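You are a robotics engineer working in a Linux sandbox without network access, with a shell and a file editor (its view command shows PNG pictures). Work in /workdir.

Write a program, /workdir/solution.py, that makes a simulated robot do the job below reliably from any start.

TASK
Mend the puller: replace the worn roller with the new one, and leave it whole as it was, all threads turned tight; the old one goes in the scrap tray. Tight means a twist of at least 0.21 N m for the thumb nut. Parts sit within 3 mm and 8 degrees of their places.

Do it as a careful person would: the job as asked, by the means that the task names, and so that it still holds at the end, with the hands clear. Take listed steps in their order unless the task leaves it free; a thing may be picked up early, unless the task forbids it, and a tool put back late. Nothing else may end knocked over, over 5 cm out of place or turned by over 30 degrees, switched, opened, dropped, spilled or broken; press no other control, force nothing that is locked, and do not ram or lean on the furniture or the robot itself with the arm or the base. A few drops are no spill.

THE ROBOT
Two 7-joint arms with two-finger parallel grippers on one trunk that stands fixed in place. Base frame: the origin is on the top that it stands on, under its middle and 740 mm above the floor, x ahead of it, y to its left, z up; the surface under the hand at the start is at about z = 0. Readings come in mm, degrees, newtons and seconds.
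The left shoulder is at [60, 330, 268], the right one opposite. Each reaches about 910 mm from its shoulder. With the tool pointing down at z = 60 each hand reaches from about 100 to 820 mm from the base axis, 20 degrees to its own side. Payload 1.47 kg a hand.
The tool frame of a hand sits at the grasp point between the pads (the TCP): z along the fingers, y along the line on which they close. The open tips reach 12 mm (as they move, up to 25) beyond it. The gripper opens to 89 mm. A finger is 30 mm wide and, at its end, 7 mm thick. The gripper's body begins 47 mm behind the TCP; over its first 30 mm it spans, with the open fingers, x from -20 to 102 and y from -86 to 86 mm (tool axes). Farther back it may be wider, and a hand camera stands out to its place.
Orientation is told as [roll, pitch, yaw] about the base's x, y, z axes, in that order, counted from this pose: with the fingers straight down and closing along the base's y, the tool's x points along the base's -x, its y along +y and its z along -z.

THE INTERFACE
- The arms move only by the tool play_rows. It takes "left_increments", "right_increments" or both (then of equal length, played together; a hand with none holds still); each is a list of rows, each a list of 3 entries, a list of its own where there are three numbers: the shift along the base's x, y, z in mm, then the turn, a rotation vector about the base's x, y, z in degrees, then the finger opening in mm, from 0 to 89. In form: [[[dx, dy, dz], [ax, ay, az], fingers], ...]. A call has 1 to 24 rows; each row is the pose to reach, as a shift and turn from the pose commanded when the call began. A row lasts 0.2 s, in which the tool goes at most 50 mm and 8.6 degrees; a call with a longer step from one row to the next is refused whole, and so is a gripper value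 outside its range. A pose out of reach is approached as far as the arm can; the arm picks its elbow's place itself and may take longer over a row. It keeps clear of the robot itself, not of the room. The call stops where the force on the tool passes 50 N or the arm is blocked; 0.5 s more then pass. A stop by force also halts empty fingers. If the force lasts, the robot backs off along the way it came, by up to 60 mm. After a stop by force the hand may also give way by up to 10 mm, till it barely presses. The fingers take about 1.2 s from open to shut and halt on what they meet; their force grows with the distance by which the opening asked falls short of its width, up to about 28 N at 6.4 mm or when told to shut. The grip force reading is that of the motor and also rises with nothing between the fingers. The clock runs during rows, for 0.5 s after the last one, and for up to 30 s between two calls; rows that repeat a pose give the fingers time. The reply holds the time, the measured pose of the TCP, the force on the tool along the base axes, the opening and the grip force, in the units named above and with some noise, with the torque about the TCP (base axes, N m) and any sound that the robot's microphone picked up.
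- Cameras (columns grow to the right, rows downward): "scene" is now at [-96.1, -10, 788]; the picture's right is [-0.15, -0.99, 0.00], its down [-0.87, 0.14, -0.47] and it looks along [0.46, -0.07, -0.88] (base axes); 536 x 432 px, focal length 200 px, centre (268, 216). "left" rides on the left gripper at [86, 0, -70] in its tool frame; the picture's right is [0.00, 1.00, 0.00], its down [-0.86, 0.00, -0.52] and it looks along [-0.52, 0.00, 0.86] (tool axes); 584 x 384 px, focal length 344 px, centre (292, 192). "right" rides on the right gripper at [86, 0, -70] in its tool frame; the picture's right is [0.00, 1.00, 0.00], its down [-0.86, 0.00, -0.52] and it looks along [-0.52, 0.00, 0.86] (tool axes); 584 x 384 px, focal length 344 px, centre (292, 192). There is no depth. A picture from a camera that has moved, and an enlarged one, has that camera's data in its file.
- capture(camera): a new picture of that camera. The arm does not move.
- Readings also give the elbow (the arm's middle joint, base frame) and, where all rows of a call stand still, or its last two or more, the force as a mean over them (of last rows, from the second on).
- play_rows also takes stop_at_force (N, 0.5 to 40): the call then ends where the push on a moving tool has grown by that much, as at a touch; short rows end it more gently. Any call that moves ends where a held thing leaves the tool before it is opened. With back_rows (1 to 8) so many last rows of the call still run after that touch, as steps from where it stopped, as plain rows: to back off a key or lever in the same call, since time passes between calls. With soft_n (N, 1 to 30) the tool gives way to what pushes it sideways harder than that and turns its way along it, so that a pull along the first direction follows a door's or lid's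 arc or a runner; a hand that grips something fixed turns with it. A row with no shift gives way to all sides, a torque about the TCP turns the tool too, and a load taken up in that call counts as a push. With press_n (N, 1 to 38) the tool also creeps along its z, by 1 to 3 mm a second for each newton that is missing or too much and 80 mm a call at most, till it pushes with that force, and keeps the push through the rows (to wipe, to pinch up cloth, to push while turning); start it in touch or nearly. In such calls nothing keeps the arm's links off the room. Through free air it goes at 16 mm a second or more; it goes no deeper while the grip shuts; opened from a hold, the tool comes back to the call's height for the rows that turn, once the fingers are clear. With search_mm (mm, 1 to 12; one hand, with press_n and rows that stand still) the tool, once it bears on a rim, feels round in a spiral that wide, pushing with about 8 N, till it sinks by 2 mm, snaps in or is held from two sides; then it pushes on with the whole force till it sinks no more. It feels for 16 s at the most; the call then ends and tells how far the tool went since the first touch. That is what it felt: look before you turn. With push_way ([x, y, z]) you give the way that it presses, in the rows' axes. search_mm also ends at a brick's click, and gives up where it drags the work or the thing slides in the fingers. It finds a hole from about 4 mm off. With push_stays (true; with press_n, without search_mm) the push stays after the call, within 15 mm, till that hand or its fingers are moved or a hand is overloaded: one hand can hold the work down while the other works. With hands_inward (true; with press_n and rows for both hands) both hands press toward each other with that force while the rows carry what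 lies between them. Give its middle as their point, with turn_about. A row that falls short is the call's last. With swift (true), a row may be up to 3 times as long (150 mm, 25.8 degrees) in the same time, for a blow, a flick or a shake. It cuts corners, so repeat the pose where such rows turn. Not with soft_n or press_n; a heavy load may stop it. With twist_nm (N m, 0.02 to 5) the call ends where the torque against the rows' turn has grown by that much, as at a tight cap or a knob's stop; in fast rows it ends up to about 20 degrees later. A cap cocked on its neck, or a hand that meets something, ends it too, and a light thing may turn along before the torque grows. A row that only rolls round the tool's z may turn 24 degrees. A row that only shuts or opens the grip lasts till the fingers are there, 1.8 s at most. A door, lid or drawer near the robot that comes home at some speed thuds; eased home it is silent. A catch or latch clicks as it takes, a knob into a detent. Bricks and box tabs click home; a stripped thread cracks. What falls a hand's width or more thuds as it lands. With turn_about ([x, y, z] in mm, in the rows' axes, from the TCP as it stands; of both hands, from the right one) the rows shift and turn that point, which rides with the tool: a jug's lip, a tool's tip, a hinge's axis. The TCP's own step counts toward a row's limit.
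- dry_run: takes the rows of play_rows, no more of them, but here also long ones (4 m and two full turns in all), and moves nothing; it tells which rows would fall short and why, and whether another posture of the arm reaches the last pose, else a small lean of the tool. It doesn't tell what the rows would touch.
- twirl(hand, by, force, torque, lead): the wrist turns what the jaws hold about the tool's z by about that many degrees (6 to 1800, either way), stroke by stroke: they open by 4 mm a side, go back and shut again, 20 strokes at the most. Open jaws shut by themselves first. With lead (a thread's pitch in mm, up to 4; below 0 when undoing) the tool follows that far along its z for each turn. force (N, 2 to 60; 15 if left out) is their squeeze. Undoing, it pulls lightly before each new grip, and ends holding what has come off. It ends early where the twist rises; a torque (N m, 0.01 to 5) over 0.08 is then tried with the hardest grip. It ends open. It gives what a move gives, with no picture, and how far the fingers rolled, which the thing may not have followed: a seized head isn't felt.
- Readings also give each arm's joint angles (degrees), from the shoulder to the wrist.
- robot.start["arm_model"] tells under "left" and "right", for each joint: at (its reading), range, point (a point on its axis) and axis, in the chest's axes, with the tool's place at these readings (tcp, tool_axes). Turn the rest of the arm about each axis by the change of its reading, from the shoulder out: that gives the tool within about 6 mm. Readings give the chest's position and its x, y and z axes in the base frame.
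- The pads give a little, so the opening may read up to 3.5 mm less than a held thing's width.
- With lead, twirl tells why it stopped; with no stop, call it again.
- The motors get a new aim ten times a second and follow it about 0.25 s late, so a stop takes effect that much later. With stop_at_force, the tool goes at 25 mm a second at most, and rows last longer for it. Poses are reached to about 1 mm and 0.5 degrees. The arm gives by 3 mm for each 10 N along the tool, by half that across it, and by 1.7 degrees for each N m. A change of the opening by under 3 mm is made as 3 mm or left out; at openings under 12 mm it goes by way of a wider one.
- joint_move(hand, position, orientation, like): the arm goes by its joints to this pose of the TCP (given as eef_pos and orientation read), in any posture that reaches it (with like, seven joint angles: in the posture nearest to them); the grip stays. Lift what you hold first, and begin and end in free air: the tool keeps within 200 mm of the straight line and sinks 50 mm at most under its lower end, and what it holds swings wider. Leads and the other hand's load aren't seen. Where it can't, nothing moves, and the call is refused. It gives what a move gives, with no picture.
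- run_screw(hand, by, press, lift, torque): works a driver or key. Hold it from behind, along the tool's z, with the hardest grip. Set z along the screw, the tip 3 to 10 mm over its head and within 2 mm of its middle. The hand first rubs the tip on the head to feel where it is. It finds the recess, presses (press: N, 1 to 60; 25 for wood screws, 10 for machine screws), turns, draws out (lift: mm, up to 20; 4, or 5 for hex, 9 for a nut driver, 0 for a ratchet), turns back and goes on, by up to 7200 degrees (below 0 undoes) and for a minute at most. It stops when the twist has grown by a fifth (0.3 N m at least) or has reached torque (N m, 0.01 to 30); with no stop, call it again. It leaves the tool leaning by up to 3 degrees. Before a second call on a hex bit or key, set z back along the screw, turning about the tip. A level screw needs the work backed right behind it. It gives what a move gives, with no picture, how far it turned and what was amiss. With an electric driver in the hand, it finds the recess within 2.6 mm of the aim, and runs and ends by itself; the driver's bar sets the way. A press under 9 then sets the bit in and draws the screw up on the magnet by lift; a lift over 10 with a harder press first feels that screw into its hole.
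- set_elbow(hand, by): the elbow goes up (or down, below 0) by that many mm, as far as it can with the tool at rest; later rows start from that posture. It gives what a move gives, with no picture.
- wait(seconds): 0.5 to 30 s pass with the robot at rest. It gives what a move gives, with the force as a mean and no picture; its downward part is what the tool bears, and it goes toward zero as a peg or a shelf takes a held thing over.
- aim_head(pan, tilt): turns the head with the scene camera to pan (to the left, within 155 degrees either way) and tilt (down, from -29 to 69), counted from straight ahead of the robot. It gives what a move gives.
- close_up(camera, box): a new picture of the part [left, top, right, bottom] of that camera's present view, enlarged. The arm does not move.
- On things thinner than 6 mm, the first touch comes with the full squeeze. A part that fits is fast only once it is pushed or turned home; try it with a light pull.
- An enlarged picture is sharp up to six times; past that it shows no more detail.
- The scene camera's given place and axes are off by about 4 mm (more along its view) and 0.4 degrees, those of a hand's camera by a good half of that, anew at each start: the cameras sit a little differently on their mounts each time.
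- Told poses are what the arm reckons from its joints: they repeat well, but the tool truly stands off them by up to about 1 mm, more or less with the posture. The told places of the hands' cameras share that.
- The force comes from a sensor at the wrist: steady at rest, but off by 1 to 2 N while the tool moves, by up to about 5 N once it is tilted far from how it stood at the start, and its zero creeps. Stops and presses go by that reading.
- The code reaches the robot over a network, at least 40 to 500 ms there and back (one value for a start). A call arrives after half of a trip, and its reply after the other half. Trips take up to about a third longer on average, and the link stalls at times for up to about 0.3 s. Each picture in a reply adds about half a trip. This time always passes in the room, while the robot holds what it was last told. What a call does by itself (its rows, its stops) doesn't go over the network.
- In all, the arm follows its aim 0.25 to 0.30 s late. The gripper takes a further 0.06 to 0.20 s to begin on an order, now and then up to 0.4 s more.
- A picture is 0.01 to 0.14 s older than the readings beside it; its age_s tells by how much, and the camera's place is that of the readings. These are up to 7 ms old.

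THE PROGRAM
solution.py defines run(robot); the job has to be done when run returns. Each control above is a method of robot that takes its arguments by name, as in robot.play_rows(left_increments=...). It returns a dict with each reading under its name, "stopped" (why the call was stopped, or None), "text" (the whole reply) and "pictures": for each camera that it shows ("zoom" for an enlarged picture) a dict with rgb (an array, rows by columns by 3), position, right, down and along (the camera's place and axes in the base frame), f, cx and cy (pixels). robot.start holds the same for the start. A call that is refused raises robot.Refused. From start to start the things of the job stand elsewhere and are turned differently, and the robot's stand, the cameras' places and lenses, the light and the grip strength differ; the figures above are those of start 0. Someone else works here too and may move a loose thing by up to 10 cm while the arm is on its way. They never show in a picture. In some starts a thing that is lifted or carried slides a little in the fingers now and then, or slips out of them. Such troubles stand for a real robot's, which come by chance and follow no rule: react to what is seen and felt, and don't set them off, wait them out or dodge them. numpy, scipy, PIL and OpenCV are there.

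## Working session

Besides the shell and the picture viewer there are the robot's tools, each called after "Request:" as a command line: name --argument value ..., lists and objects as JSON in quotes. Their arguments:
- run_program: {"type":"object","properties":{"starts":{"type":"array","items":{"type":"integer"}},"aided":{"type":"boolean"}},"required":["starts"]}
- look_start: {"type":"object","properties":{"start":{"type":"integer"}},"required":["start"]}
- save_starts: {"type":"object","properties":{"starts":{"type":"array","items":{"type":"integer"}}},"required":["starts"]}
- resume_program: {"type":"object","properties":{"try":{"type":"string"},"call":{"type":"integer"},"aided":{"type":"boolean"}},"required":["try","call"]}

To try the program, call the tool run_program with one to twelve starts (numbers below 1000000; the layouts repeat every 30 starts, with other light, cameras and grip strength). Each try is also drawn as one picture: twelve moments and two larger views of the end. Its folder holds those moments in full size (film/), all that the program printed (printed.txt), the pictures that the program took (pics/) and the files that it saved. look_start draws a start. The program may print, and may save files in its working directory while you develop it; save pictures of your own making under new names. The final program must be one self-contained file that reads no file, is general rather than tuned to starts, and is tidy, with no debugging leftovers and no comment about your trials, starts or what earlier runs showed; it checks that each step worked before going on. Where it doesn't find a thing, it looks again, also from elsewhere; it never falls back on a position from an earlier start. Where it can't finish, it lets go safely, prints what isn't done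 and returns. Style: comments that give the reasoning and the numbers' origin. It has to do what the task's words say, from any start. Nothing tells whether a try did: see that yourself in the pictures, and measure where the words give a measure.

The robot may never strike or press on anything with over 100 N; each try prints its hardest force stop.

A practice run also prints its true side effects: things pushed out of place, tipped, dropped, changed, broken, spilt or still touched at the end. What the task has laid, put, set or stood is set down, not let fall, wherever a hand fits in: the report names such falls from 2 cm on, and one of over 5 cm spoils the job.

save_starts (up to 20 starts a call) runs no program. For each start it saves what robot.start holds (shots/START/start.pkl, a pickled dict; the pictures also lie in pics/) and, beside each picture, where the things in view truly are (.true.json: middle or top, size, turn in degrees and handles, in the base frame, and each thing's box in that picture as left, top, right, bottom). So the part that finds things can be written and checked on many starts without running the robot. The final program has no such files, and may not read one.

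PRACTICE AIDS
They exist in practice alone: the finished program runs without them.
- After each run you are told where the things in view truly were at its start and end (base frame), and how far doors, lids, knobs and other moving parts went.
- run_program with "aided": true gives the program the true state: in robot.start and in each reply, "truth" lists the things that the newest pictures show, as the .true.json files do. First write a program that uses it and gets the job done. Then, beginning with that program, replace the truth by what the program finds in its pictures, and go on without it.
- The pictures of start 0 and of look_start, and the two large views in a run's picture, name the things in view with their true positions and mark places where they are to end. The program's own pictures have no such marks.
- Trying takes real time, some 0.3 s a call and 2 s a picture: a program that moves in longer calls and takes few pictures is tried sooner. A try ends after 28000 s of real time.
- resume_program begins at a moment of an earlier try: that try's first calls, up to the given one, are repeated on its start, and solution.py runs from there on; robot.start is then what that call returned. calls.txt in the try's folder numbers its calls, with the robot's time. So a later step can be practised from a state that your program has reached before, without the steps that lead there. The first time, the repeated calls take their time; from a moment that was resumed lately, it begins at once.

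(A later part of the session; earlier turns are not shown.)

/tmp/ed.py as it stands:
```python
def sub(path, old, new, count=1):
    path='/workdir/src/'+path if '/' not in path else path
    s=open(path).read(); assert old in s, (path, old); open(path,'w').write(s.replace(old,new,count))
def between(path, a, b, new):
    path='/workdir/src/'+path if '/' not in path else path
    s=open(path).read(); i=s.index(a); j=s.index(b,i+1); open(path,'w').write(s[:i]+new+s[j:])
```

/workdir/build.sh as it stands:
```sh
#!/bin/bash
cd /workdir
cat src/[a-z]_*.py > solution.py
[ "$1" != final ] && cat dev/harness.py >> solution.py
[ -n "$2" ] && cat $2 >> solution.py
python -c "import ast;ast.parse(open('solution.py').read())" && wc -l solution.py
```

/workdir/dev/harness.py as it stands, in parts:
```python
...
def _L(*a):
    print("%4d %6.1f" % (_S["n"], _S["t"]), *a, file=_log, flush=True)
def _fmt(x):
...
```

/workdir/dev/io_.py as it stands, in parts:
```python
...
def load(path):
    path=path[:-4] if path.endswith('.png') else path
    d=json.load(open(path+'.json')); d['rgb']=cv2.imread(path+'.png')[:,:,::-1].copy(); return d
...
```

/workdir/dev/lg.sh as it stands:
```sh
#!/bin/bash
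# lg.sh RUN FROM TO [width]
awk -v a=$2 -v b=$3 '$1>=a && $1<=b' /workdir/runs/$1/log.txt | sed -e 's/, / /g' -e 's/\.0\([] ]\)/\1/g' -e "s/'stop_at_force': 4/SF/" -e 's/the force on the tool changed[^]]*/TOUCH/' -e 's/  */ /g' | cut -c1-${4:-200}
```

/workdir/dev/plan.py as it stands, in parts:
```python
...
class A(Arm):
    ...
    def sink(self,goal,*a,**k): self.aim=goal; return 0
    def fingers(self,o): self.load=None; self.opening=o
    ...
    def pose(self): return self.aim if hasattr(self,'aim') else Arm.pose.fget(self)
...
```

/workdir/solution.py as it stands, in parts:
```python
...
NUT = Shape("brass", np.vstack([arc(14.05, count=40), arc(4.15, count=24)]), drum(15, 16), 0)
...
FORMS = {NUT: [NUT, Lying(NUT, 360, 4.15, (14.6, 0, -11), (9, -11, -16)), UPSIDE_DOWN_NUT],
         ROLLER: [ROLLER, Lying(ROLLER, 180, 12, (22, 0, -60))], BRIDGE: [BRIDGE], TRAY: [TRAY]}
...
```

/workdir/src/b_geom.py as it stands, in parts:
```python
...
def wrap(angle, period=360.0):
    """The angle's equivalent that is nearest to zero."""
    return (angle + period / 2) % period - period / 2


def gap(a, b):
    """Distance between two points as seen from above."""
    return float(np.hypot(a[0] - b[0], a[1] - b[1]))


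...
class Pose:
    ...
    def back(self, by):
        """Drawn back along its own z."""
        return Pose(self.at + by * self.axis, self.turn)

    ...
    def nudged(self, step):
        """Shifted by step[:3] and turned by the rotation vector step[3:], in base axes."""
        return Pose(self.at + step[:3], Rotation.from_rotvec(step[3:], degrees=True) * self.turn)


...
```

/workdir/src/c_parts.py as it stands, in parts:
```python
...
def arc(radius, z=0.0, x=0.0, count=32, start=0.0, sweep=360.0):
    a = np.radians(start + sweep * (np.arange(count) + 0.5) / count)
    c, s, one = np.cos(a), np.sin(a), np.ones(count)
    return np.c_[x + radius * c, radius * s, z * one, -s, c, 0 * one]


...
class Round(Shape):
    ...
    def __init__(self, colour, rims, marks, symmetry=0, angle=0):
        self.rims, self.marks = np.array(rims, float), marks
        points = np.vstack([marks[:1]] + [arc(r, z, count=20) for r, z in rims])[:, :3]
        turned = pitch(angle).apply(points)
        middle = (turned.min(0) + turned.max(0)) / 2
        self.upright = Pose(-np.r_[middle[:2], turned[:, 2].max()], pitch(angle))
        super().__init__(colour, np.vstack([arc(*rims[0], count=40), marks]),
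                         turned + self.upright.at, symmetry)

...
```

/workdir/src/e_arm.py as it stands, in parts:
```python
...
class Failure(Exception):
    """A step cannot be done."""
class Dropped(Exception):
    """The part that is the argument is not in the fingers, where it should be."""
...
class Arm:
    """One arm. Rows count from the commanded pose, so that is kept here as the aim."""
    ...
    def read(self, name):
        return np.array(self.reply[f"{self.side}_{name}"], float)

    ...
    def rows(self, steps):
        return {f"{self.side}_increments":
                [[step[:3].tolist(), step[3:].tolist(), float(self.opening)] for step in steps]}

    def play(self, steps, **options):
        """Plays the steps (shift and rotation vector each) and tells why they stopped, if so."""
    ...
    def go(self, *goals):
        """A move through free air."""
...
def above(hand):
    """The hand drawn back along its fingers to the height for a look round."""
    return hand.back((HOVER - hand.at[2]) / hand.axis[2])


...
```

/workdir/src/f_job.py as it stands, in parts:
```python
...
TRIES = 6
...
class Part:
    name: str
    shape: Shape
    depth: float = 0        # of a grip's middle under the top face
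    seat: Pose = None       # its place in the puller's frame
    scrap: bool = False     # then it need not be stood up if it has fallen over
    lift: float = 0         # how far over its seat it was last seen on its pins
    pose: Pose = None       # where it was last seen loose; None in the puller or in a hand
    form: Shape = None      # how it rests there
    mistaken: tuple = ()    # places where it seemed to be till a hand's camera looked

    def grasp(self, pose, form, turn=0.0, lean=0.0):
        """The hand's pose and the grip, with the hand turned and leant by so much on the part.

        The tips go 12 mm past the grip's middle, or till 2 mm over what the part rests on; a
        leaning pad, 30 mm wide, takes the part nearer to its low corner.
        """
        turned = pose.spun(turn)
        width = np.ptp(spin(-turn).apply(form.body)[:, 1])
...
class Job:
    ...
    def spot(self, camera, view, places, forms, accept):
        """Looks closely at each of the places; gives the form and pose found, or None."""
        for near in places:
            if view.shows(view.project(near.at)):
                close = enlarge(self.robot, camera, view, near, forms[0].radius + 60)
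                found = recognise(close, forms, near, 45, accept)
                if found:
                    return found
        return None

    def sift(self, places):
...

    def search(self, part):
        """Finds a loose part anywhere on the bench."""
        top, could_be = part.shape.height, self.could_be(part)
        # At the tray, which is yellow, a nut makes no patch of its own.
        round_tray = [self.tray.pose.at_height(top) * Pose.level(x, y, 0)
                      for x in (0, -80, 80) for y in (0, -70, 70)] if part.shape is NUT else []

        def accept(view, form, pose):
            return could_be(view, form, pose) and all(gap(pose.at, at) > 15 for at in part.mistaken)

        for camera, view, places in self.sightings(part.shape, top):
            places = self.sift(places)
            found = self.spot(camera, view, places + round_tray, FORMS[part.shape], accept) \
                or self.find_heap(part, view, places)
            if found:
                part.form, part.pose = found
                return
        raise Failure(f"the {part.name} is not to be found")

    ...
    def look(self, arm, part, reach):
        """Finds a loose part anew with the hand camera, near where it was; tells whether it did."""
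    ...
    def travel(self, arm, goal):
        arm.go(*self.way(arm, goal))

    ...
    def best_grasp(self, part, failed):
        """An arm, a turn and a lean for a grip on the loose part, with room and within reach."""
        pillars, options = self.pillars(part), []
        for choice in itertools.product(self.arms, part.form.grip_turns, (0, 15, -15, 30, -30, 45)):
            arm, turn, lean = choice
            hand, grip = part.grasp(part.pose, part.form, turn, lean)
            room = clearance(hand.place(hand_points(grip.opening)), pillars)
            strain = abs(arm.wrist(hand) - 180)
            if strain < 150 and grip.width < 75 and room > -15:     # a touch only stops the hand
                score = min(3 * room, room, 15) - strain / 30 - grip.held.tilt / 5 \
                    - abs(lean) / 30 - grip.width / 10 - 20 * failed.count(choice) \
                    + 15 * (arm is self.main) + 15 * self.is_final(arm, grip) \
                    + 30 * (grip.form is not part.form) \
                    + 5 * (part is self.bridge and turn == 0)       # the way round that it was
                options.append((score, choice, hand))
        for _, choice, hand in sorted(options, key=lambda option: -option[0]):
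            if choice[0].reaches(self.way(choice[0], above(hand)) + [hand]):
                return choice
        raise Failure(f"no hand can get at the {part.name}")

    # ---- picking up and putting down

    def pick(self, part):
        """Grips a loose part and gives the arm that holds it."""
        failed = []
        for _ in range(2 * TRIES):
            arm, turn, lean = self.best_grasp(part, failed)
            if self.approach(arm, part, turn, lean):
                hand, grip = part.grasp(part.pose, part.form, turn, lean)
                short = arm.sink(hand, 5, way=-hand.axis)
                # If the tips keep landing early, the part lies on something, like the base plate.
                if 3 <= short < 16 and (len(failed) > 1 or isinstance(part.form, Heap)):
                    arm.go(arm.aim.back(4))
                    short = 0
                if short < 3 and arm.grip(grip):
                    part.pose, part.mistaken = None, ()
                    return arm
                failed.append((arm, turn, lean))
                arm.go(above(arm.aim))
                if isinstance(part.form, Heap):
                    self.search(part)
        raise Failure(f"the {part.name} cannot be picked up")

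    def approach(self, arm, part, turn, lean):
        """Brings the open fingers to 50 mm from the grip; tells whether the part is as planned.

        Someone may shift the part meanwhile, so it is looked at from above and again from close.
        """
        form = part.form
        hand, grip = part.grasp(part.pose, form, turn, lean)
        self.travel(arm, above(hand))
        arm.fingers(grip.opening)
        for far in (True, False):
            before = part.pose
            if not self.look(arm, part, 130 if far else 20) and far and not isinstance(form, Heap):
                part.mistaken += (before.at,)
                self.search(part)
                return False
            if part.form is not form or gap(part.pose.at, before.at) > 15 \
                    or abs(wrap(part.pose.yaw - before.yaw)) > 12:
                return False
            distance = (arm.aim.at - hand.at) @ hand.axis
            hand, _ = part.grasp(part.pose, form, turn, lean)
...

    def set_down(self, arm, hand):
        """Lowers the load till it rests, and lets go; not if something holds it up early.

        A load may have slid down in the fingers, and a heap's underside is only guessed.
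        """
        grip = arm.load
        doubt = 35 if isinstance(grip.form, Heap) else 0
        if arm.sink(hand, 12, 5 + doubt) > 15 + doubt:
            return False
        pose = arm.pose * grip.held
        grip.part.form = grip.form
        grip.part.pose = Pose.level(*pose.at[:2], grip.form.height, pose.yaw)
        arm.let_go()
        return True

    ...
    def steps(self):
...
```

```bash
cd /workdir; cat > /tmp/e8.py <<'EOF'
exec(open('/tmp/ed.py').read())
sub('c_parts.py','arc(r, z, count=20) for','arc(r, z, count=20, start=-9) for')
f='f_job.py'
sub(f,'''    mistaken: tuple = ()    # places where it seemed to be till a hand's camera looked
''','')
sub(f,'''    def search(self, part):
        """Finds a loose part anywhere on the bench."""''','''    def search(self, part, mistaken=()):
        """Finds a loose part anywhere on the bench but at the places that proved mistaken."""''')
sub(f,'for at in part.mistaken)','for at in mistaken)')
sub(f,'''        raise Failure(f"no hand can get at the {part.name}")
''','''        return None
''')
sub(f,'''"""An arm, a turn and a lean for a grip on the loose part, with room and within reach."""''','''"""An arm, a turn and a lean for a grip on the loose part; None without room or reach."""''')
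between(f,'    def pick(self, part):','    def set_down(','''    def pick(self, part):
        """Grips a loose part and gives the arm that holds it."""
        failed, mistaken = [], []
        for _ in range(3 * TRIES):
            choice = self.best_grasp(part, failed)
            outcome = choice and self.approach(part, *choice)
            if outcome is None:
                mistaken.append(part.pose.at)
                self.search(part, mistaken)
            elif outcome:
                arm, turn, lean = choice
                hand, grip = part.grasp(part.pose, part.form, turn, lean)
                short = arm.sink(hand, 5, way=-hand.axis)
                # If the tips keep landing early, the part lies on something, like the base plate.
                if 3 <= short < 16 and (len(failed) > 1 or isinstance(part.form, Heap)):
                    arm.go(arm.aim.back(4))
                    short = 0
                if short < 3 and arm.grip(grip):
                    part.pose = None
                    return arm
                failed.append(choice)
                arm.go(above(arm.aim))
                if isinstance(part.form, Heap):
                    self.search(part)
        raise Failure(f"the {part.name} cannot be picked up")

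    def approach(self, part, arm, turn, lean):
        """Brings the open fingers to 50 mm from the grip. Tells whether the part is as planned,
        or None if it is not there at all.

        Someone may shift the part meanwhile, so it is looked at from above and again from close.
        """
        form = part.form
        hand, grip = part.grasp(part.pose, form, turn, lean)
        self.travel(arm, above(hand))
        arm.fingers(grip.opening)
        for far in (True, False):
            before = part.pose
            if not self.look(arm, part, 130 if far else 20) and far and not isinstance(form, Heap):
                return None
            if part.form is not form or gap(part.pose.at, before.at) > 15 \\
                    or abs(wrap(part.pose.yaw - before.yaw)) > 12:
                return False
            distance = (arm.aim.at - hand.at) @ hand.axis
            hand, _ = part.grasp(part.pose, form, turn, lean)
            arm.go(hand.back(distance))
            if far and arm.sink(hand.back(50), way=-hand.axis) > 2:
                return False
        return True

''')
EOF
python /tmp/e8.py; dev/lg.sh 020_start6 172 290 200 | grep -E '>>|<<|!!|new roller \[' | grep -v sink | cut -c1-150 | head -90
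```

```text
 172 337.2 !! go Dropped (new roller)
 172 337.2 !! offer Dropped (new roller)
 172 337.2 !! fit_roller Dropped (new roller)
 174 339.9 >> inspect ( new roller)
 176 341.2 capture {'camera': 'right'} new roller [385 149 22] y65 t90; bearing bridge [342 -66 5] y-103 t0
 176 341.2 >> search ( new roller)
 184 356.1 >> fit_roller ( new roller)
 184 356.1 >> offer ( new roller)
 184 356.1 >> fetch ( new roller)
 184 356.1 >> pick ( new roller)
 185 356.1 << best_grasp ( new roller ()) = (right 180 -15)
 185 356.1 >> approach ( right new roller 180 -15)
 188 367.6 << look ( right new roller 130) = True
 191 374 << look ( right new roller 20) = True
 192 375.4 << approach ( right new roller 180 -15) = True
 194 380.9 << pick ( new roller) = right
 194 380.9 >> put_down ( right)
 198 390.9 >> set_down ( right <342.59 124.89 36.45 y164.3 t65.0>)
 201 401.9 << set_down ( right <342.59 124.89 36.45 y164.3 t65.0>) = True
 201 401.9 >> pick ( new roller)
 202 401.9 << best_grasp ( new roller ()) = (right 60 0)
 202 401.9 >> approach ( right new roller 60 0)
 204 405.2 capture {'camera': 'right'} new roller [350 123 30] y-45 t180
 205 405.2 << look ( right new roller 130) = True
 205 405.2 << approach ( right new roller 60 0) = False
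 206 405.2 << best_grasp ( new roller ()) = (right 60 0)
 206 405.2 >> approach ( right new roller 60 0)
 209 407.9 << look ( right new roller 130) = True
 213 413.3 << look ( right new roller 20) = True
 214 414.8 << approach ( right new roller 60 0) = True
 216 420.2 << pick ( new roller) = right
 216 420.2 << fetch ( new roller) = right
 217 422.2 !! go Dropped (new roller)
 217 422.2 !! offer Dropped (new roller)
 217 422.2 !! fit_roller Dropped (new roller)
 219 424.9 >> inspect ( new roller)
 221 426.8 capture {'camera': 'right'} new roller [399 135 22] y-76 t90
 221 426.8 >> search ( new roller)
 229 440 >> fit_roller ( new roller)
 229 440 >> offer ( new roller)
 229 440 >> fetch ( new roller)
 229 440 >> pick ( new roller)
 230 440 << best_grasp ( new roller ()) = (right 0 -15)
 230 440 >> approach ( right new roller 0 -15)
 233 450.6 << look ( right new roller 130) = True
 236 456.9 << look ( right new roller 20) = True
 237 458.2 << approach ( right new roller 0 -15) = True
 239 463.6 << pick ( new roller) = right
 239 463.6 >> put_down ( right)
 242 469.2 !! go Dropped (new roller)
 242 469.2 !! put_down Dropped (new roller)
 242 469.2 !! fetch Dropped (new roller)
 242 469.2 !! offer Dropped (new roller)
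 242 469.2 !! fit_roller Dropped (new roller)
 244 472.3 >> inspect ( new roller)
 246 474.3 capture {'camera': 'right'} new roller [197 254 22] y44 t90
 246 474.3 >> search ( new roller)
 254 487.3 >> fit_roller ( new roller)
 254 487.3 >> offer ( new roller)
 254 487.3 >> fetch ( new roller)
 254 487.3 >> pick ( new roller)
 255 487.3 << best_grasp ( new roller ()) = (right 0 -15)
 255 487.3 >> approach ( right new roller 0 -15)
 259 500.3 << look ( right new roller 130) = True
 262 506.8 << look ( right new roller 20) = True
 263 508.1 << approach ( right new roller 0 -15) = True
 265 513.7 << pick ( new roller) = right
 265 513.7 >> put_down ( right)
 268 520.8 >> set_down ( right <342.59 124.89 36.45 y164.3 t65.0>)
 271 531.7 << set_down ( right <342.59 124.89 36.45 y164.3 t65.0>) = True
 271 531.7 >> pick ( new roller)
 272 531.7 << best_grasp ( new roller ()) = (right 60 0)
 272 531.7 >> approach ( right new roller 60 0)
 274 535.1 capture {'camera': 'right'} new roller [350 123 30] y-6 t180
 275 535.1 << look ( right new roller 130) = True
 279 540.9 << look ( right new roller 20) = True
 280 542.4 << approach ( right new roller 60 0) = True
 282 547.8 << pick ( new roller) = right
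 282 547.8 << fetch ( new roller) = right
 286 553.5 capture {'camera': 'right'} new roller [229 34 136] y31 t180
 287 553.5 << in_hand ( right) = <227.91 34.16 166.16 y-90.9 t0.2>
 289 555.1 capture {'camera': 'right'} new roller [231 33 136] y32 t180
 290 555.1 << in_hand ( right) = <230.07 32.96 165.87 y-90.6 t0.3>
 290 555.1 << offer ( new roller) = <231.27 32.58 74.90 y-89.3 t0.0>
 290 555.1 >> lower ( <231.27 32.58 74.90 y-89.3 t0.0> 55 ([0.87 0.5 0. 0. 0. 0. ] [0. 1. 0. 0. 0. 0.] [-0.87 0.5 0. 0. 0. 0. ] [-0.87 -0.5 0. 0. 0. 0
```

```bash
cd /workdir; cat > dev/inject.py <<'EOF'


# ======================================================== dev only: lets loads fall, to test recovery
_play = Arm.play
_I = {"rng": None, "left": 4}
def _inject(self, steps, **o):
    if _I["rng"] is None: _I["rng"] = np.random.default_rng(int(abs(self.robot.start["left_eef_pos"][0] * 1000 + self.robot.start["pictures"]["scene"]["rgb"].sum())))
    if self.load and not o and len(steps) >= 5 and np.linalg.norm(steps[-1][:2]) > 30 and _I["left"] and _I["rng"].random() < 0.4:
        _I["left"] -= 1
        k = int(_I["rng"].integers(3, len(steps) + 1)); rows = self.rows(steps[:k])
        for row in rows[self.side + "_increments"][-3:]: row[2] = float(min(self.load.width + 12, 89))
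        self.reply = self.robot.play_rows(**rows); self.aim = self.aim.nudged(steps[k - 1])
        part, self.load = self.load.part, None
        _L("!! INJECT", part.name, _fmt(self.aim)); self.play([np.zeros(6)])
        raise Dropped(part)
    return _play(self, steps, **o)
Arm.play = _inject
EOF
./build.sh dev dev/inject.py
```

```text
1619 solution.py
```

Request:
run_program --starts '[6,11,13,14,19,20,23,24,26,28]' --aided true

```text
start 6: the program ran to its end; ended at 24 s after 14 calls; force stops 0; side effects: none; picture: runs/021_start6/film.png
truly, at the start (base frame, mm): knurled roller middle [230.0, -13.0, 52.0], turned -90.0 degrees; new roller middle [346.0, 89.0, 30.0], turned -91.0 degrees; bearing bridge middle [230.0, 10.0, 89.0], turned -90.0 degrees; thumb nut middle [230.0, 82.0, 102.0], turned -90.0 degrees; thumb nut middle [230.0, -62.0, 102.0], turned -90.0 degrees; worn roller middle [230.0, 33.0, 52.0], turned -90.0 degrees; scrap tray top [260.0, -260.0, 4.0], turned -94.0 degrees; film puller leaflet middle [555.0, -30.0, 133.0], turned -90.0 degrees; scrap tray middle [260.0, -260.0, 20.0], turned -94.0 degrees
truly, at the end (base frame, mm): knurled roller middle [230.0, -13.0, 52.0], turned -90.0 degrees; new roller middle [346.0, 89.0, 30.0], turned -91.0 degrees; bearing bridge middle [230.0, 10.0, 89.0], turned -90.0 degrees; thumb nut middle [230.0, 82.0, 102.0], turned -90.0 degrees; thumb nut middle [230.0, -62.0, 102.0], turned -90.0 degrees; worn roller middle [230.0, 33.0, 52.0], turned -90.0 degrees; scrap tray top [260.0, -260.0, 4.0], turned -94.0 degrees
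^^^^^^^^^^^^^^^^^^^^
  File "solution.py", line 1586, in g
    if name == "fit": _L("   fit", _fmt(a[1]), _fmt(r[0]), "q%.2f" % r[2], r[1] if len(a) > 4 else "")
                                   ~~~~^^^^^^
  File "solution.py", line 1544, in _fmt
    if isinstance(x, Shape): return {NUT: "NUT", ROLLER: "ROLLER", BRIDGE: "BRIDGE", PULLER: "PULLER", TRAY: "TRAY", UPSIDE_DOWN_NUT: "UPSIDE"}.get(x, type(x).__name__)
                                                                                                                     ^^^^^^^^^^^^^^^
NameError: name 'UPSIDE_DOWN_NUT' is not defined

t=24 calls=14

start 11: the program ran to its end; ended at 26 s after 14 calls; force stops 0; side effects: none; picture: runs/021_start11/film.png
truly, at the start (base frame, mm): knurled roller middle [230.0, 37.0, 52.0], turned -90.0 degrees; new roller middle [276.0, 317.0, 30.0], turned -110.0 degrees; bearing bridge middle [230.0, 60.0, 89.0], turned -90.0 degrees; thumb nut middle [230.0, 132.0, 102.0], turned -90.0 degrees; thumb nut middle [230.0, -12.0, 102.0], turned -90.0 degrees; worn roller middle [230.0, 83.0, 52.0], turned -90.0 degrees; scrap tray top [260.0, -210.0, 4.0], turned -94.0 degrees; film puller leaflet middle [524.0, 141.0, 133.0], turned -80.0 degrees; scrap tray middle [260.0, -210.0, 20.0], turned -94.0 degrees
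truly, at the end (base frame, mm): knurled roller middle [230.0, 37.0, 52.0], turned -90.0 degrees; new roller middle [276.0, 317.0, 30.0], turned -110.0 degrees; bearing bridge middle [230.0, 60.0, 89.0], turned -90.0 degrees; thumb nut middle [230.0, 132.0, 102.0], turned -90.0 degrees; thumb nut middle [230.0, -12.0, 102.0], turned -90.0 degrees; worn roller middle [230.0, 83.0, 52.0], turned -90.0 degrees; scrap tray top [260.0, -210.0, 4.0], turned -94.0 degrees
^^^^^^^^^^^^^^^^^^^^
  File "solution.py", line 1586, in g
    if name == "fit": _L("   fit", _fmt(a[1]), _fmt(r[0]), "q%.2f" % r[2], r[1] if len(a) > 4 else "")
                                   ~~~~^^^^^^
  File "solution.py", line 1544, in _fmt
    if isinstance(x, Shape): return {NUT: "NUT", ROLLER: "ROLLER", BRIDGE: "BRIDGE", PULLER: "PULLER", TRAY: "TRAY", UPSIDE_DOWN_NUT: "UPSIDE"}.get(x, type(x).__name__)
                                                                                                                     ^^^^^^^^^^^^^^^
NameError: name 'UPSIDE_DOWN_NUT' is not defined

t=25 calls=14

start 13: the program ran to its end; ended at 24 s after 14 calls; force stops 0; side effects: none; picture: runs/021_start13/film.png
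truly, at the start (base frame, mm): knurled roller middle [330.0, -63.0, 52.0], turned -90.0 degrees; new roller middle [380.0, 119.0, 30.0], turned 108.0 degrees; bearing bridge middle [330.0, -40.0, 89.0], turned -90.0 degrees; thumb nut middle [330.0, 32.0, 102.0], turned -90.0 degrees; thumb nut middle [330.0, -112.0, 102.0], turned -90.0 degrees; worn roller middle [330.0, -17.0, 52.0], turned -90.0 degrees; scrap tray top [360.0, -310.0, 4.0], turned -94.0 degrees; scrap tray middle [360.0, -310.0, 20.0], turned -94.0 degrees; film puller leaflet middle [620.0, -5.0, 133.0], turned -81.0 degrees
truly, at the end (base frame, mm): knurled roller middle [330.0, -63.0, 52.0], turned -90.0 degrees; new roller middle [380.0, 119.0, 30.0], turned 108.0 degrees; bearing bridge middle [330.0, -40.0, 89.0], turned -90.0 degrees; thumb nut middle [330.0, 32.0, 102.0], turned -90.0 degrees; thumb nut middle [330.0, -112.0, 102.0], turned -90.0 degrees; worn roller middle [330.0, -17.0, 52.0], turned -90.0 degrees; scrap tray top [360.0, -310.0, 4.0], turned -94.0 degrees; hinge rod middle [283.0, 989.0, 19.0], turned -90.0 degrees; rod rest middle [300.0, 995.0, 10.0], turned -90.0 degrees
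^^^^^^^^^^^^^^^^^^^^
  File "solution.py", line 1586, in g
    if name == "fit": _L("   fit", _fmt(a[1]), _fmt(r[0]), "q%.2f" % r[2], r[1] if len(a) > 4 else "")
                                   ~~~~^^^^^^
  File "solution.py", line 1544, in _fmt
    if isinstance(x, Shape): return {NUT: "NUT", ROLLER: "ROLLER", BRIDGE: "BRIDGE", PULLER: "PULLER", TRAY: "TRAY", UPSIDE_DOWN_NUT: "UPSIDE"}.get(x, type(x).__name__)
                                                                                                                     ^^^^^^^^^^^^^^^
NameError: name 'UPSIDE_DOWN_NUT' is not defined

t=24 calls=14

start 14: the program ran to its end; ended at 23 s after 14 calls; force stops 0; side effects: none; picture: runs/021_start14/film.png
truly, at the start (base frame, mm): knurled roller middle [280.0, -13.0, 52.0], turned -90.0 degrees; new roller middle [142.0, 114.0, 30.0], turned -132.0 degrees; bearing bridge middle [280.0, 10.0, 89.0], turned -90.0 degrees; thumb nut middle [280.0, 82.0, 102.0], turned -90.0 degrees; thumb nut middle [280.0, -62.0, 102.0], turned -90.0 degrees; worn roller middle [280.0, 33.0, 52.0], turned -90.0 degrees; scrap tray top [310.0, -260.0, 4.0], turned -94.0 degrees; film puller leaflet middle [598.0, -72.0, 133.0], turned -91.0 degrees; scrap tray middle [310.0, -260.0, 20.0], turned -94.0 degrees
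truly, at the end (base frame, mm): knurled roller middle [280.0, -13.0, 52.0], turned -90.0 degrees; new roller middle [142.0, 114.0, 30.0], turned -132.0 degrees; bearing bridge middle [280.0, 10.0, 89.0], turned -90.0 degrees; thumb nut middle [280.0, 82.0, 102.0], turned -90.0 degrees; thumb nut middle [280.0, -62.0, 102.0], turned -90.0 degrees; worn roller middle [280.0, 33.0, 52.0], turned -90.0 degrees; scrap tray top [310.0, -260.0, 4.0], turned -94.0 degrees; rod rest middle [250.0, 1045.0, 10.0], turned -90.0 degrees
^^^^^^^^^^^^^^^^^^^^
  File "solution.py", line 1586, in g
    if name == "fit": _L("   fit", _fmt(a[1]), _fmt(r[0]), "q%.2f" % r[2], r[1] if len(a) > 4 else "")
                                   ~~~~^^^^^^
  File "solution.py", line 1544, in _fmt
    if isinstance(x, Shape): return {NUT: "NUT", ROLLER: "ROLLER", BRIDGE: "BRIDGE", PULLER: "PULLER", TRAY: "TRAY", UPSIDE_DOWN_NUT: "UPSIDE"}.get(x, type(x).__name__)
                                                                                                                     ^^^^^^^^^^^^^^^
NameError: name 'UPSIDE_DOWN_NUT' is not defined

t=23 calls=14

start 19: the program ran to its end; ended at 24 s after 13 calls; force stops 0; side effects: none; picture: runs/021_start19/film.png
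truly, at the start (base frame, mm): knurled roller middle [280.0, 37.0, 52.0], turned -90.0 degrees; new roller middle [160.0, 118.0, 30.0], turned 18.0 degrees; bearing bridge middle [280.0, 60.0, 89.0], turned -90.0 degrees; thumb nut middle [280.0, 132.0, 102.0], turned -90.0 degrees; thumb nut middle [280.0, -12.0, 102.0], turned -90.0 degrees; worn roller middle [280.0, 83.0, 52.0], turned -90.0 degrees; scrap tray top [310.0, -210.0, 4.0], turned -94.0 degrees; film puller leaflet middle [548.0, 19.0, 133.0], turned -73.0 degrees; scrap tray middle [310.0, -210.0, 20.0], turned -94.0 degrees
truly, at the end (base frame, mm): knurled roller middle [280.0, 37.0, 52.0], turned -90.0 degrees; new roller middle [160.0, 118.0, 30.0], turned 18.0 degrees; bearing bridge middle [280.0, 60.0, 89.0], turned -90.0 degrees; thumb nut middle [280.0, 132.0, 102.0], turned -90.0 degrees; thumb nut middle [280.0, -12.0, 102.0], turned -90.0 degrees; worn roller middle [280.0, 83.0, 52.0], turned -90.0 degrees; scrap tray top [310.0, -210.0, 4.0], turned -94.0 degrees
^^^^^^^^^^^^^^^^^^^^
  File "solution.py", line 1586, in g
    if name == "fit": _L("   fit", _fmt(a[1]), _fmt(r[0]), "q%.2f" % r[2], r[1] if len(a) > 4 else "")
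                                   ~~~~^^^^^^
  File "solution.py", line 1544, in _fmt
    if isinstance(x, Shape): return {NUT: "NUT", ROLLER: "ROLLER", BRIDGE: "BRIDGE", PULLER: "PULLER", TRAY: "TRAY", UPSIDE_DOWN_NUT: "UPSIDE"}.get(x, type(x).__name__)
                                                                                                                     ^^^^^^^^^^^^^^^
NameError: name 'UPSIDE_DOWN_NUT' is not defined

t=23 calls=13

start 20: the program ran to its end; ended at 26 s after 15 calls; force stops 0; side effects: none; picture: runs/021_start20/film.png
truly, at the start (base frame, mm): knurled roller middle [330.0, 37.0, 52.0], turned -90.0 degrees; new roller middle [180.0, 148.0, 30.0], turned 28.0 degrees; bearing bridge middle [330.0, 60.0, 89.0], turned -90.0 degrees; thumb nut middle [330.0, 132.0, 102.0], turned -90.0 degrees; thumb nut middle [330.0, -12.0, 102.0], turned -90.0 degrees; worn roller middle [330.0, 83.0, 52.0], turned -90.0 degrees; scrap tray top [360.0, -210.0, 4.0], turned -94.0 degrees; scrap tray middle [360.0, -210.0, 20.0], turned -94.0 degrees; film puller leaflet middle [627.0, 38.0, 133.0], turned -83.0 degrees
truly, at the end (base frame, mm): knurled roller middle [330.0, 37.0, 52.0], turned -90.0 degrees; new roller middle [180.0, 148.0, 30.0], turned 28.0 degrees; bearing bridge middle [330.0, 60.0, 89.0], turned -90.0 degrees; thumb nut middle [330.0, 132.0, 102.0], turned -90.0 degrees; thumb nut middle [330.0, -12.0, 102.0], turned -90.0 degrees; worn roller middle [330.0, 83.0, 52.0], turned -90.0 degrees; scrap tray top [360.0, -210.0, 4.0], turned -94.0 degrees
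^^^^^^^^^^^^^^^^^^^^
  File "solution.py", line 1586, in g
    if name == "fit": _L("   fit", _fmt(a[1]), _fmt(r[0]), "q%.2f" % r[2], r[1] if len(a) > 4 else "")
                                   ~~~~^^^^^^
  File "solution.py", line 1544, in _fmt
    if isinstance(x, Shape): return {NUT: "NUT", ROLLER: "ROLLER", BRIDGE: "BRIDGE", PULLER: "PULLER", TRAY: "TRAY", UPSIDE_DOWN_NUT: "UPSIDE"}.get(x, type(x).__name__)
                                                                                                                     ^^^^^^^^^^^^^^^
NameError: name 'UPSIDE_DOWN_NUT' is not defined

t=25 calls=15

start 23: the program ran to its end; ended at 24 s after 14 calls; force stops 0; side effects: none; picture: runs/021_start23/film.png
truly, at the start (base frame, mm): knurled roller middle [330.0, 37.0, 52.0], turned -90.0 degrees; new roller middle [325.0, 265.0, 30.0], turned -120.0 degrees; bearing bridge middle [330.0, 60.0, 89.0], turned -90.0 degrees; thumb nut middle [330.0, 132.0, 102.0], turned -90.0 degrees; thumb nut middle [330.0, -12.0, 102.0], turned -90.0 degrees; worn roller middle [330.0, 83.0, 52.0], turned -90.0 degrees; scrap tray top [360.0, -210.0, 4.0], turned -94.0 degrees; scrap tray middle [360.0, -210.0, 20.0], turned -94.0 degrees; film puller leaflet middle [633.0, -10.0, 133.0], turned -93.0 degrees
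truly, at the end (base frame, mm): knurled roller middle [330.0, 37.0, 52.0], turned -90.0 degrees; new roller middle [325.0, 265.0, 30.0], turned -120.0 degrees; bearing bridge middle [330.0, 60.0, 89.0], turned -90.0 degrees; thumb nut middle [330.0, 132.0, 102.0], turned -90.0 degrees; thumb nut middle [330.0, -12.0, 102.0], turned -90.0 degrees; worn roller middle [330.0, 83.0, 52.0], turned -90.0 degrees; scrap tray top [360.0, -210.0, 4.0], turned -94.0 degrees
^^^^^^^^^^^^^^^^^^^^
  File "solution.py", line 1586, in g
    if name == "fit": _L("   fit", _fmt(a[1]), _fmt(r[0]), "q%.2f" % r[2], r[1] if len(a) > 4 else "")
                                   ~~~~^^^^^^
  File "solution.py", line 1544, in _fmt
    if isinstance(x, Shape): return {NUT: "NUT", ROLLER: "ROLLER", BRIDGE: "BRIDGE", PULLER: "PULLER", TRAY: "TRAY", UPSIDE_DOWN_NUT: "UPSIDE"}.get(x, type(x).__name__)
                                                                                                                     ^^^^^^^^^^^^^^^
NameError: name 'UPSIDE_DOWN_NUT' is not defined

t=23 calls=14

start 24: the program ran to its end; ended at 28 s after 13 calls; force stops 0; side effects: none; picture: runs/021_start24/film.png
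truly, at the start (base frame, mm): knurled roller middle [280.0, -63.0, 52.0], turned -90.0 degrees; new roller middle [234.0, 140.0, 30.0], turned 26.0 degrees; bearing bridge middle [280.0, -40.0, 89.0], turned -90.0 degrees; thumb nut middle [280.0, 32.0, 102.0], turned -90.0 degrees; thumb nut middle [280.0, -112.0, 102.0], turned -90.0 degrees; worn roller middle [280.0, -17.0, 52.0], turned -90.0 degrees; scrap tray top [310.0, -310.0, 4.0], turned -94.0 degrees; film puller leaflet middle [541.0, 11.0, 133.0], turned -86.0 degrees; scrap tray middle [310.0, -310.0, 20.0], turned -94.0 degrees
truly, at the end (base frame, mm): knurled roller middle [280.0, -63.0, 52.0], turned -90.0 degrees; new roller middle [234.0, 140.0, 30.0], turned 26.0 degrees; bearing bridge middle [280.0, -40.0, 89.0], turned -90.0 degrees; thumb nut middle [280.0, 32.0, 102.0], turned -90.0 degrees; thumb nut middle [280.0, -112.0, 102.0], turned -90.0 degrees; worn roller middle [280.0, -17.0, 52.0], turned -90.0 degrees; scrap tray top [310.0, -310.0, 4.0], turned -94.0 degrees
^^^^^^^^^^^^^^^^^^^^
  File "solution.py", line 1586, in g
    if name == "fit": _L("   fit", _fmt(a[1]), _fmt(r[0]), "q%.2f" % r[2], r[1] if len(a) > 4 else "")
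                                   ~~~~^^^^^^
  File "solution.py", line 1544, in _fmt
    if isinstance(x, Shape): return {NUT: "NUT", ROLLER: "ROLLER", BRIDGE: "BRIDGE", PULLER: "PULLER", TRAY: "TRAY", UPSIDE_DOWN_NUT: "UPSIDE"}.get(x, type(x).__name__)
                                                                                                                     ^^^^^^^^^^^^^^^
NameError: name 'UPSIDE_DOWN_NUT' is not defined

t=26 calls=13

start 26: the program ran to its end; ended at 25 s after 14 calls; force stops 0; side effects: none; picture: runs/021_start26/film.png
truly, at the start (base frame, mm): knurled roller middle [330.0, 37.0, 52.0], turned -90.0 degrees; new roller middle [237.0, 207.0, 30.0], turned -43.0 degrees; bearing bridge middle [330.0, 60.0, 89.0], turned -90.0 degrees; thumb nut middle [330.0, 132.0, 102.0], turned -90.0 degrees; thumb nut middle [330.0, -12.0, 102.0], turned -90.0 degrees; worn roller middle [330.0, 83.0, 52.0], turned -90.0 degrees; scrap tray top [360.0, -210.0, 4.0], turned -94.0 degrees; scrap tray middle [360.0, -210.0, 20.0], turned -94.0 degrees; film puller leaflet middle [629.0, -65.0, 133.0], turned -88.0 degrees
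truly, at the end (base frame, mm): knurled roller middle [330.0, 37.0, 52.0], turned -90.0 degrees; new roller middle [237.0, 207.0, 30.0], turned -43.0 degrees; bearing bridge middle [330.0, 60.0, 89.0], turned -90.0 degrees; thumb nut middle [330.0, 132.0, 102.0], turned -90.0 degrees; thumb nut middle [330.0, -12.0, 102.0], turned -90.0 degrees; worn roller middle [330.0, 83.0, 52.0], turned -90.0 degrees; scrap tray top [360.0, -210.0, 4.0], turned -94.0 degrees
^^^^^^^^^^^^^^^^^^^^
  File "solution.py", line 1586, in g
    if name == "fit": _L("   fit", _fmt(a[1]), _fmt(r[0]), "q%.2f" % r[2], r[1] if len(a) > 4 else "")
                                   ~~~~^^^^^^
  File "solution.py", line 1544, in _fmt
    if isinstance(x, Shape): return {NUT: "NUT", ROLLER: "ROLLER", BRIDGE: "BRIDGE", PULLER: "PULLER", TRAY: "TRAY", UPSIDE_DOWN_NUT: "UPSIDE"}.get(x, type(x).__name__)
                                                                                                                     ^^^^^^^^^^^^^^^
NameError: name 'UPSIDE_DOWN_NUT' is not defined

t=24 calls=14

start 28: the program ran to its end; ended at 25 s after 14 calls; force stops 0; side effects: none; picture: runs/021_start28/film.png
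truly, at the start (base frame, mm): knurled roller middle [280.0, -13.0, 52.0], turned -90.0 degrees; new roller middle [345.0, 281.0, 30.0], turned -57.0 degrees; bearing bridge middle [280.0, 10.0, 89.0], turned -90.0 degrees; thumb nut middle [280.0, 82.0, 102.0], turned -90.0 degrees; thumb nut middle [280.0, -62.0, 102.0], turned -90.0 degrees; worn roller middle [280.0, 33.0, 52.0], turned -90.0 degrees; scrap tray top [310.0, -260.0, 4.0], turned -94.0 degrees; film puller leaflet middle [551.0, -45.0, 133.0], turned -73.0 degrees; scrap tray middle [310.0, -260.0, 20.0], turned -94.0 degrees
truly, at the end (base frame, mm): knurled roller middle [280.0, -13.0, 52.0], turned -90.0 degrees; new roller middle [345.0, 281.0, 30.0], turned -57.0 degrees; bearing bridge middle [280.0, 10.0, 89.0], turned -90.0 degrees; thumb nut middle [280.0, 82.0, 102.0], turned -90.0 degrees; thumb nut middle [280.0, -62.0, 102.0], turned -90.0 degrees; worn roller middle [280.0, 33.0, 52.0], turned -90.0 degrees; scrap tray top [310.0, -260.0, 4.0], turned -94.0 degrees
^^^^^^^^^^^^^^^^^^^^
  File "solution.py", line 1586, in g
    if name == "fit": _L("   fit", _fmt(a[1]), _fmt(r[0]), "q%.2f" % r[2], r[1] if len(a) > 4 else "")
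                                   ~~~~^^^^^^
  File "solution.py", line 1544, in _fmt
    if isinstance(x, Shape): return {NUT: "NUT", ROLLER: "ROLLER", BRIDGE: "BRIDGE", PULLER: "PULLER", TRAY: "TRAY", UPSIDE_DOWN_NUT: "UPSIDE"}.get(x, type(x).__name__)
                                                                                                                     ^^^^^^^^^^^^^^^
NameError: name 'UPSIDE_DOWN_NUT' is not defined

t=24 calls=14
```

```bash
cd /workdir; sed -i 's/UPSIDE_DOWN_NUT: "UPSIDE"}.get(x, type(x).__name__)/FORMS[NUT][2]: "UPSIDE", FORMS[NUT][1]: "EDGE", FORMS[ROLLER][1]: "LYING"}.get(x, type(x).__name__ + x.colour)/' dev/harness.py
cat > dev/lint.py <<'EOF'
import ast,builtins,re,sys
src=open('/workdir/solution.py').read(); t=ast.parse(src)
defined=set(dir(builtins)); used={}
for n in ast.walk(t):
    if isinstance(n,(ast.FunctionDef,ast.ClassDef)): defined.add(n.name)
    elif isinstance(n,ast.arg): defined.add(n.arg)
    elif isinstance(n,ast.alias): defined.add((n.asname or n.name).split('.')[0])
    elif isinstance(n,ast.ExceptHandler) and n.name: defined.add(n.name)
    elif isinstance(n,ast.Name):
        if isinstance(n.ctx,ast.Load): used.setdefault(n.id,n.lineno)
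        else: defined.add(n.id)
for k,l in used.items():
    if k not in defined: print('UNDEFINED',k,l)
main=src.split('# ======')[0]
names=[n.name for n in ast.walk(ast.parse(main)) if isinstance(n,(ast.FunctionDef,ast.ClassDef))]+re.findall(r'\b[A-Z][A-Z_]{2,}\b',main)
for k in set(names):
    if len(re.findall(r'\b%s\b'%k,main))<2 and not k.startswith('__') and k not in('run','CC_STAT_AREA') and 'cv2.'+k not in main: print('unused?',k)
for m in set(re.findall(r'self\.(\w+)\(',main)):
    if m not in names: print('no method',m)
for i,l in enumerate(main.split('\n')):
    if len(l)>100: print('long',i+1)
EOF
echo 'python dev/lint.py' >> build.sh; ./build.sh dev dev/inject.py; python -c "
import os; os.chdir('/tmp'); exec(open('/workdir/solution.py').read()); print(_fmt(list(FORMS[NUT])+[NUT.top]))"
```

```text
1619 solution.py
(NUT EDGE UPSIDE Shapebrass)
```

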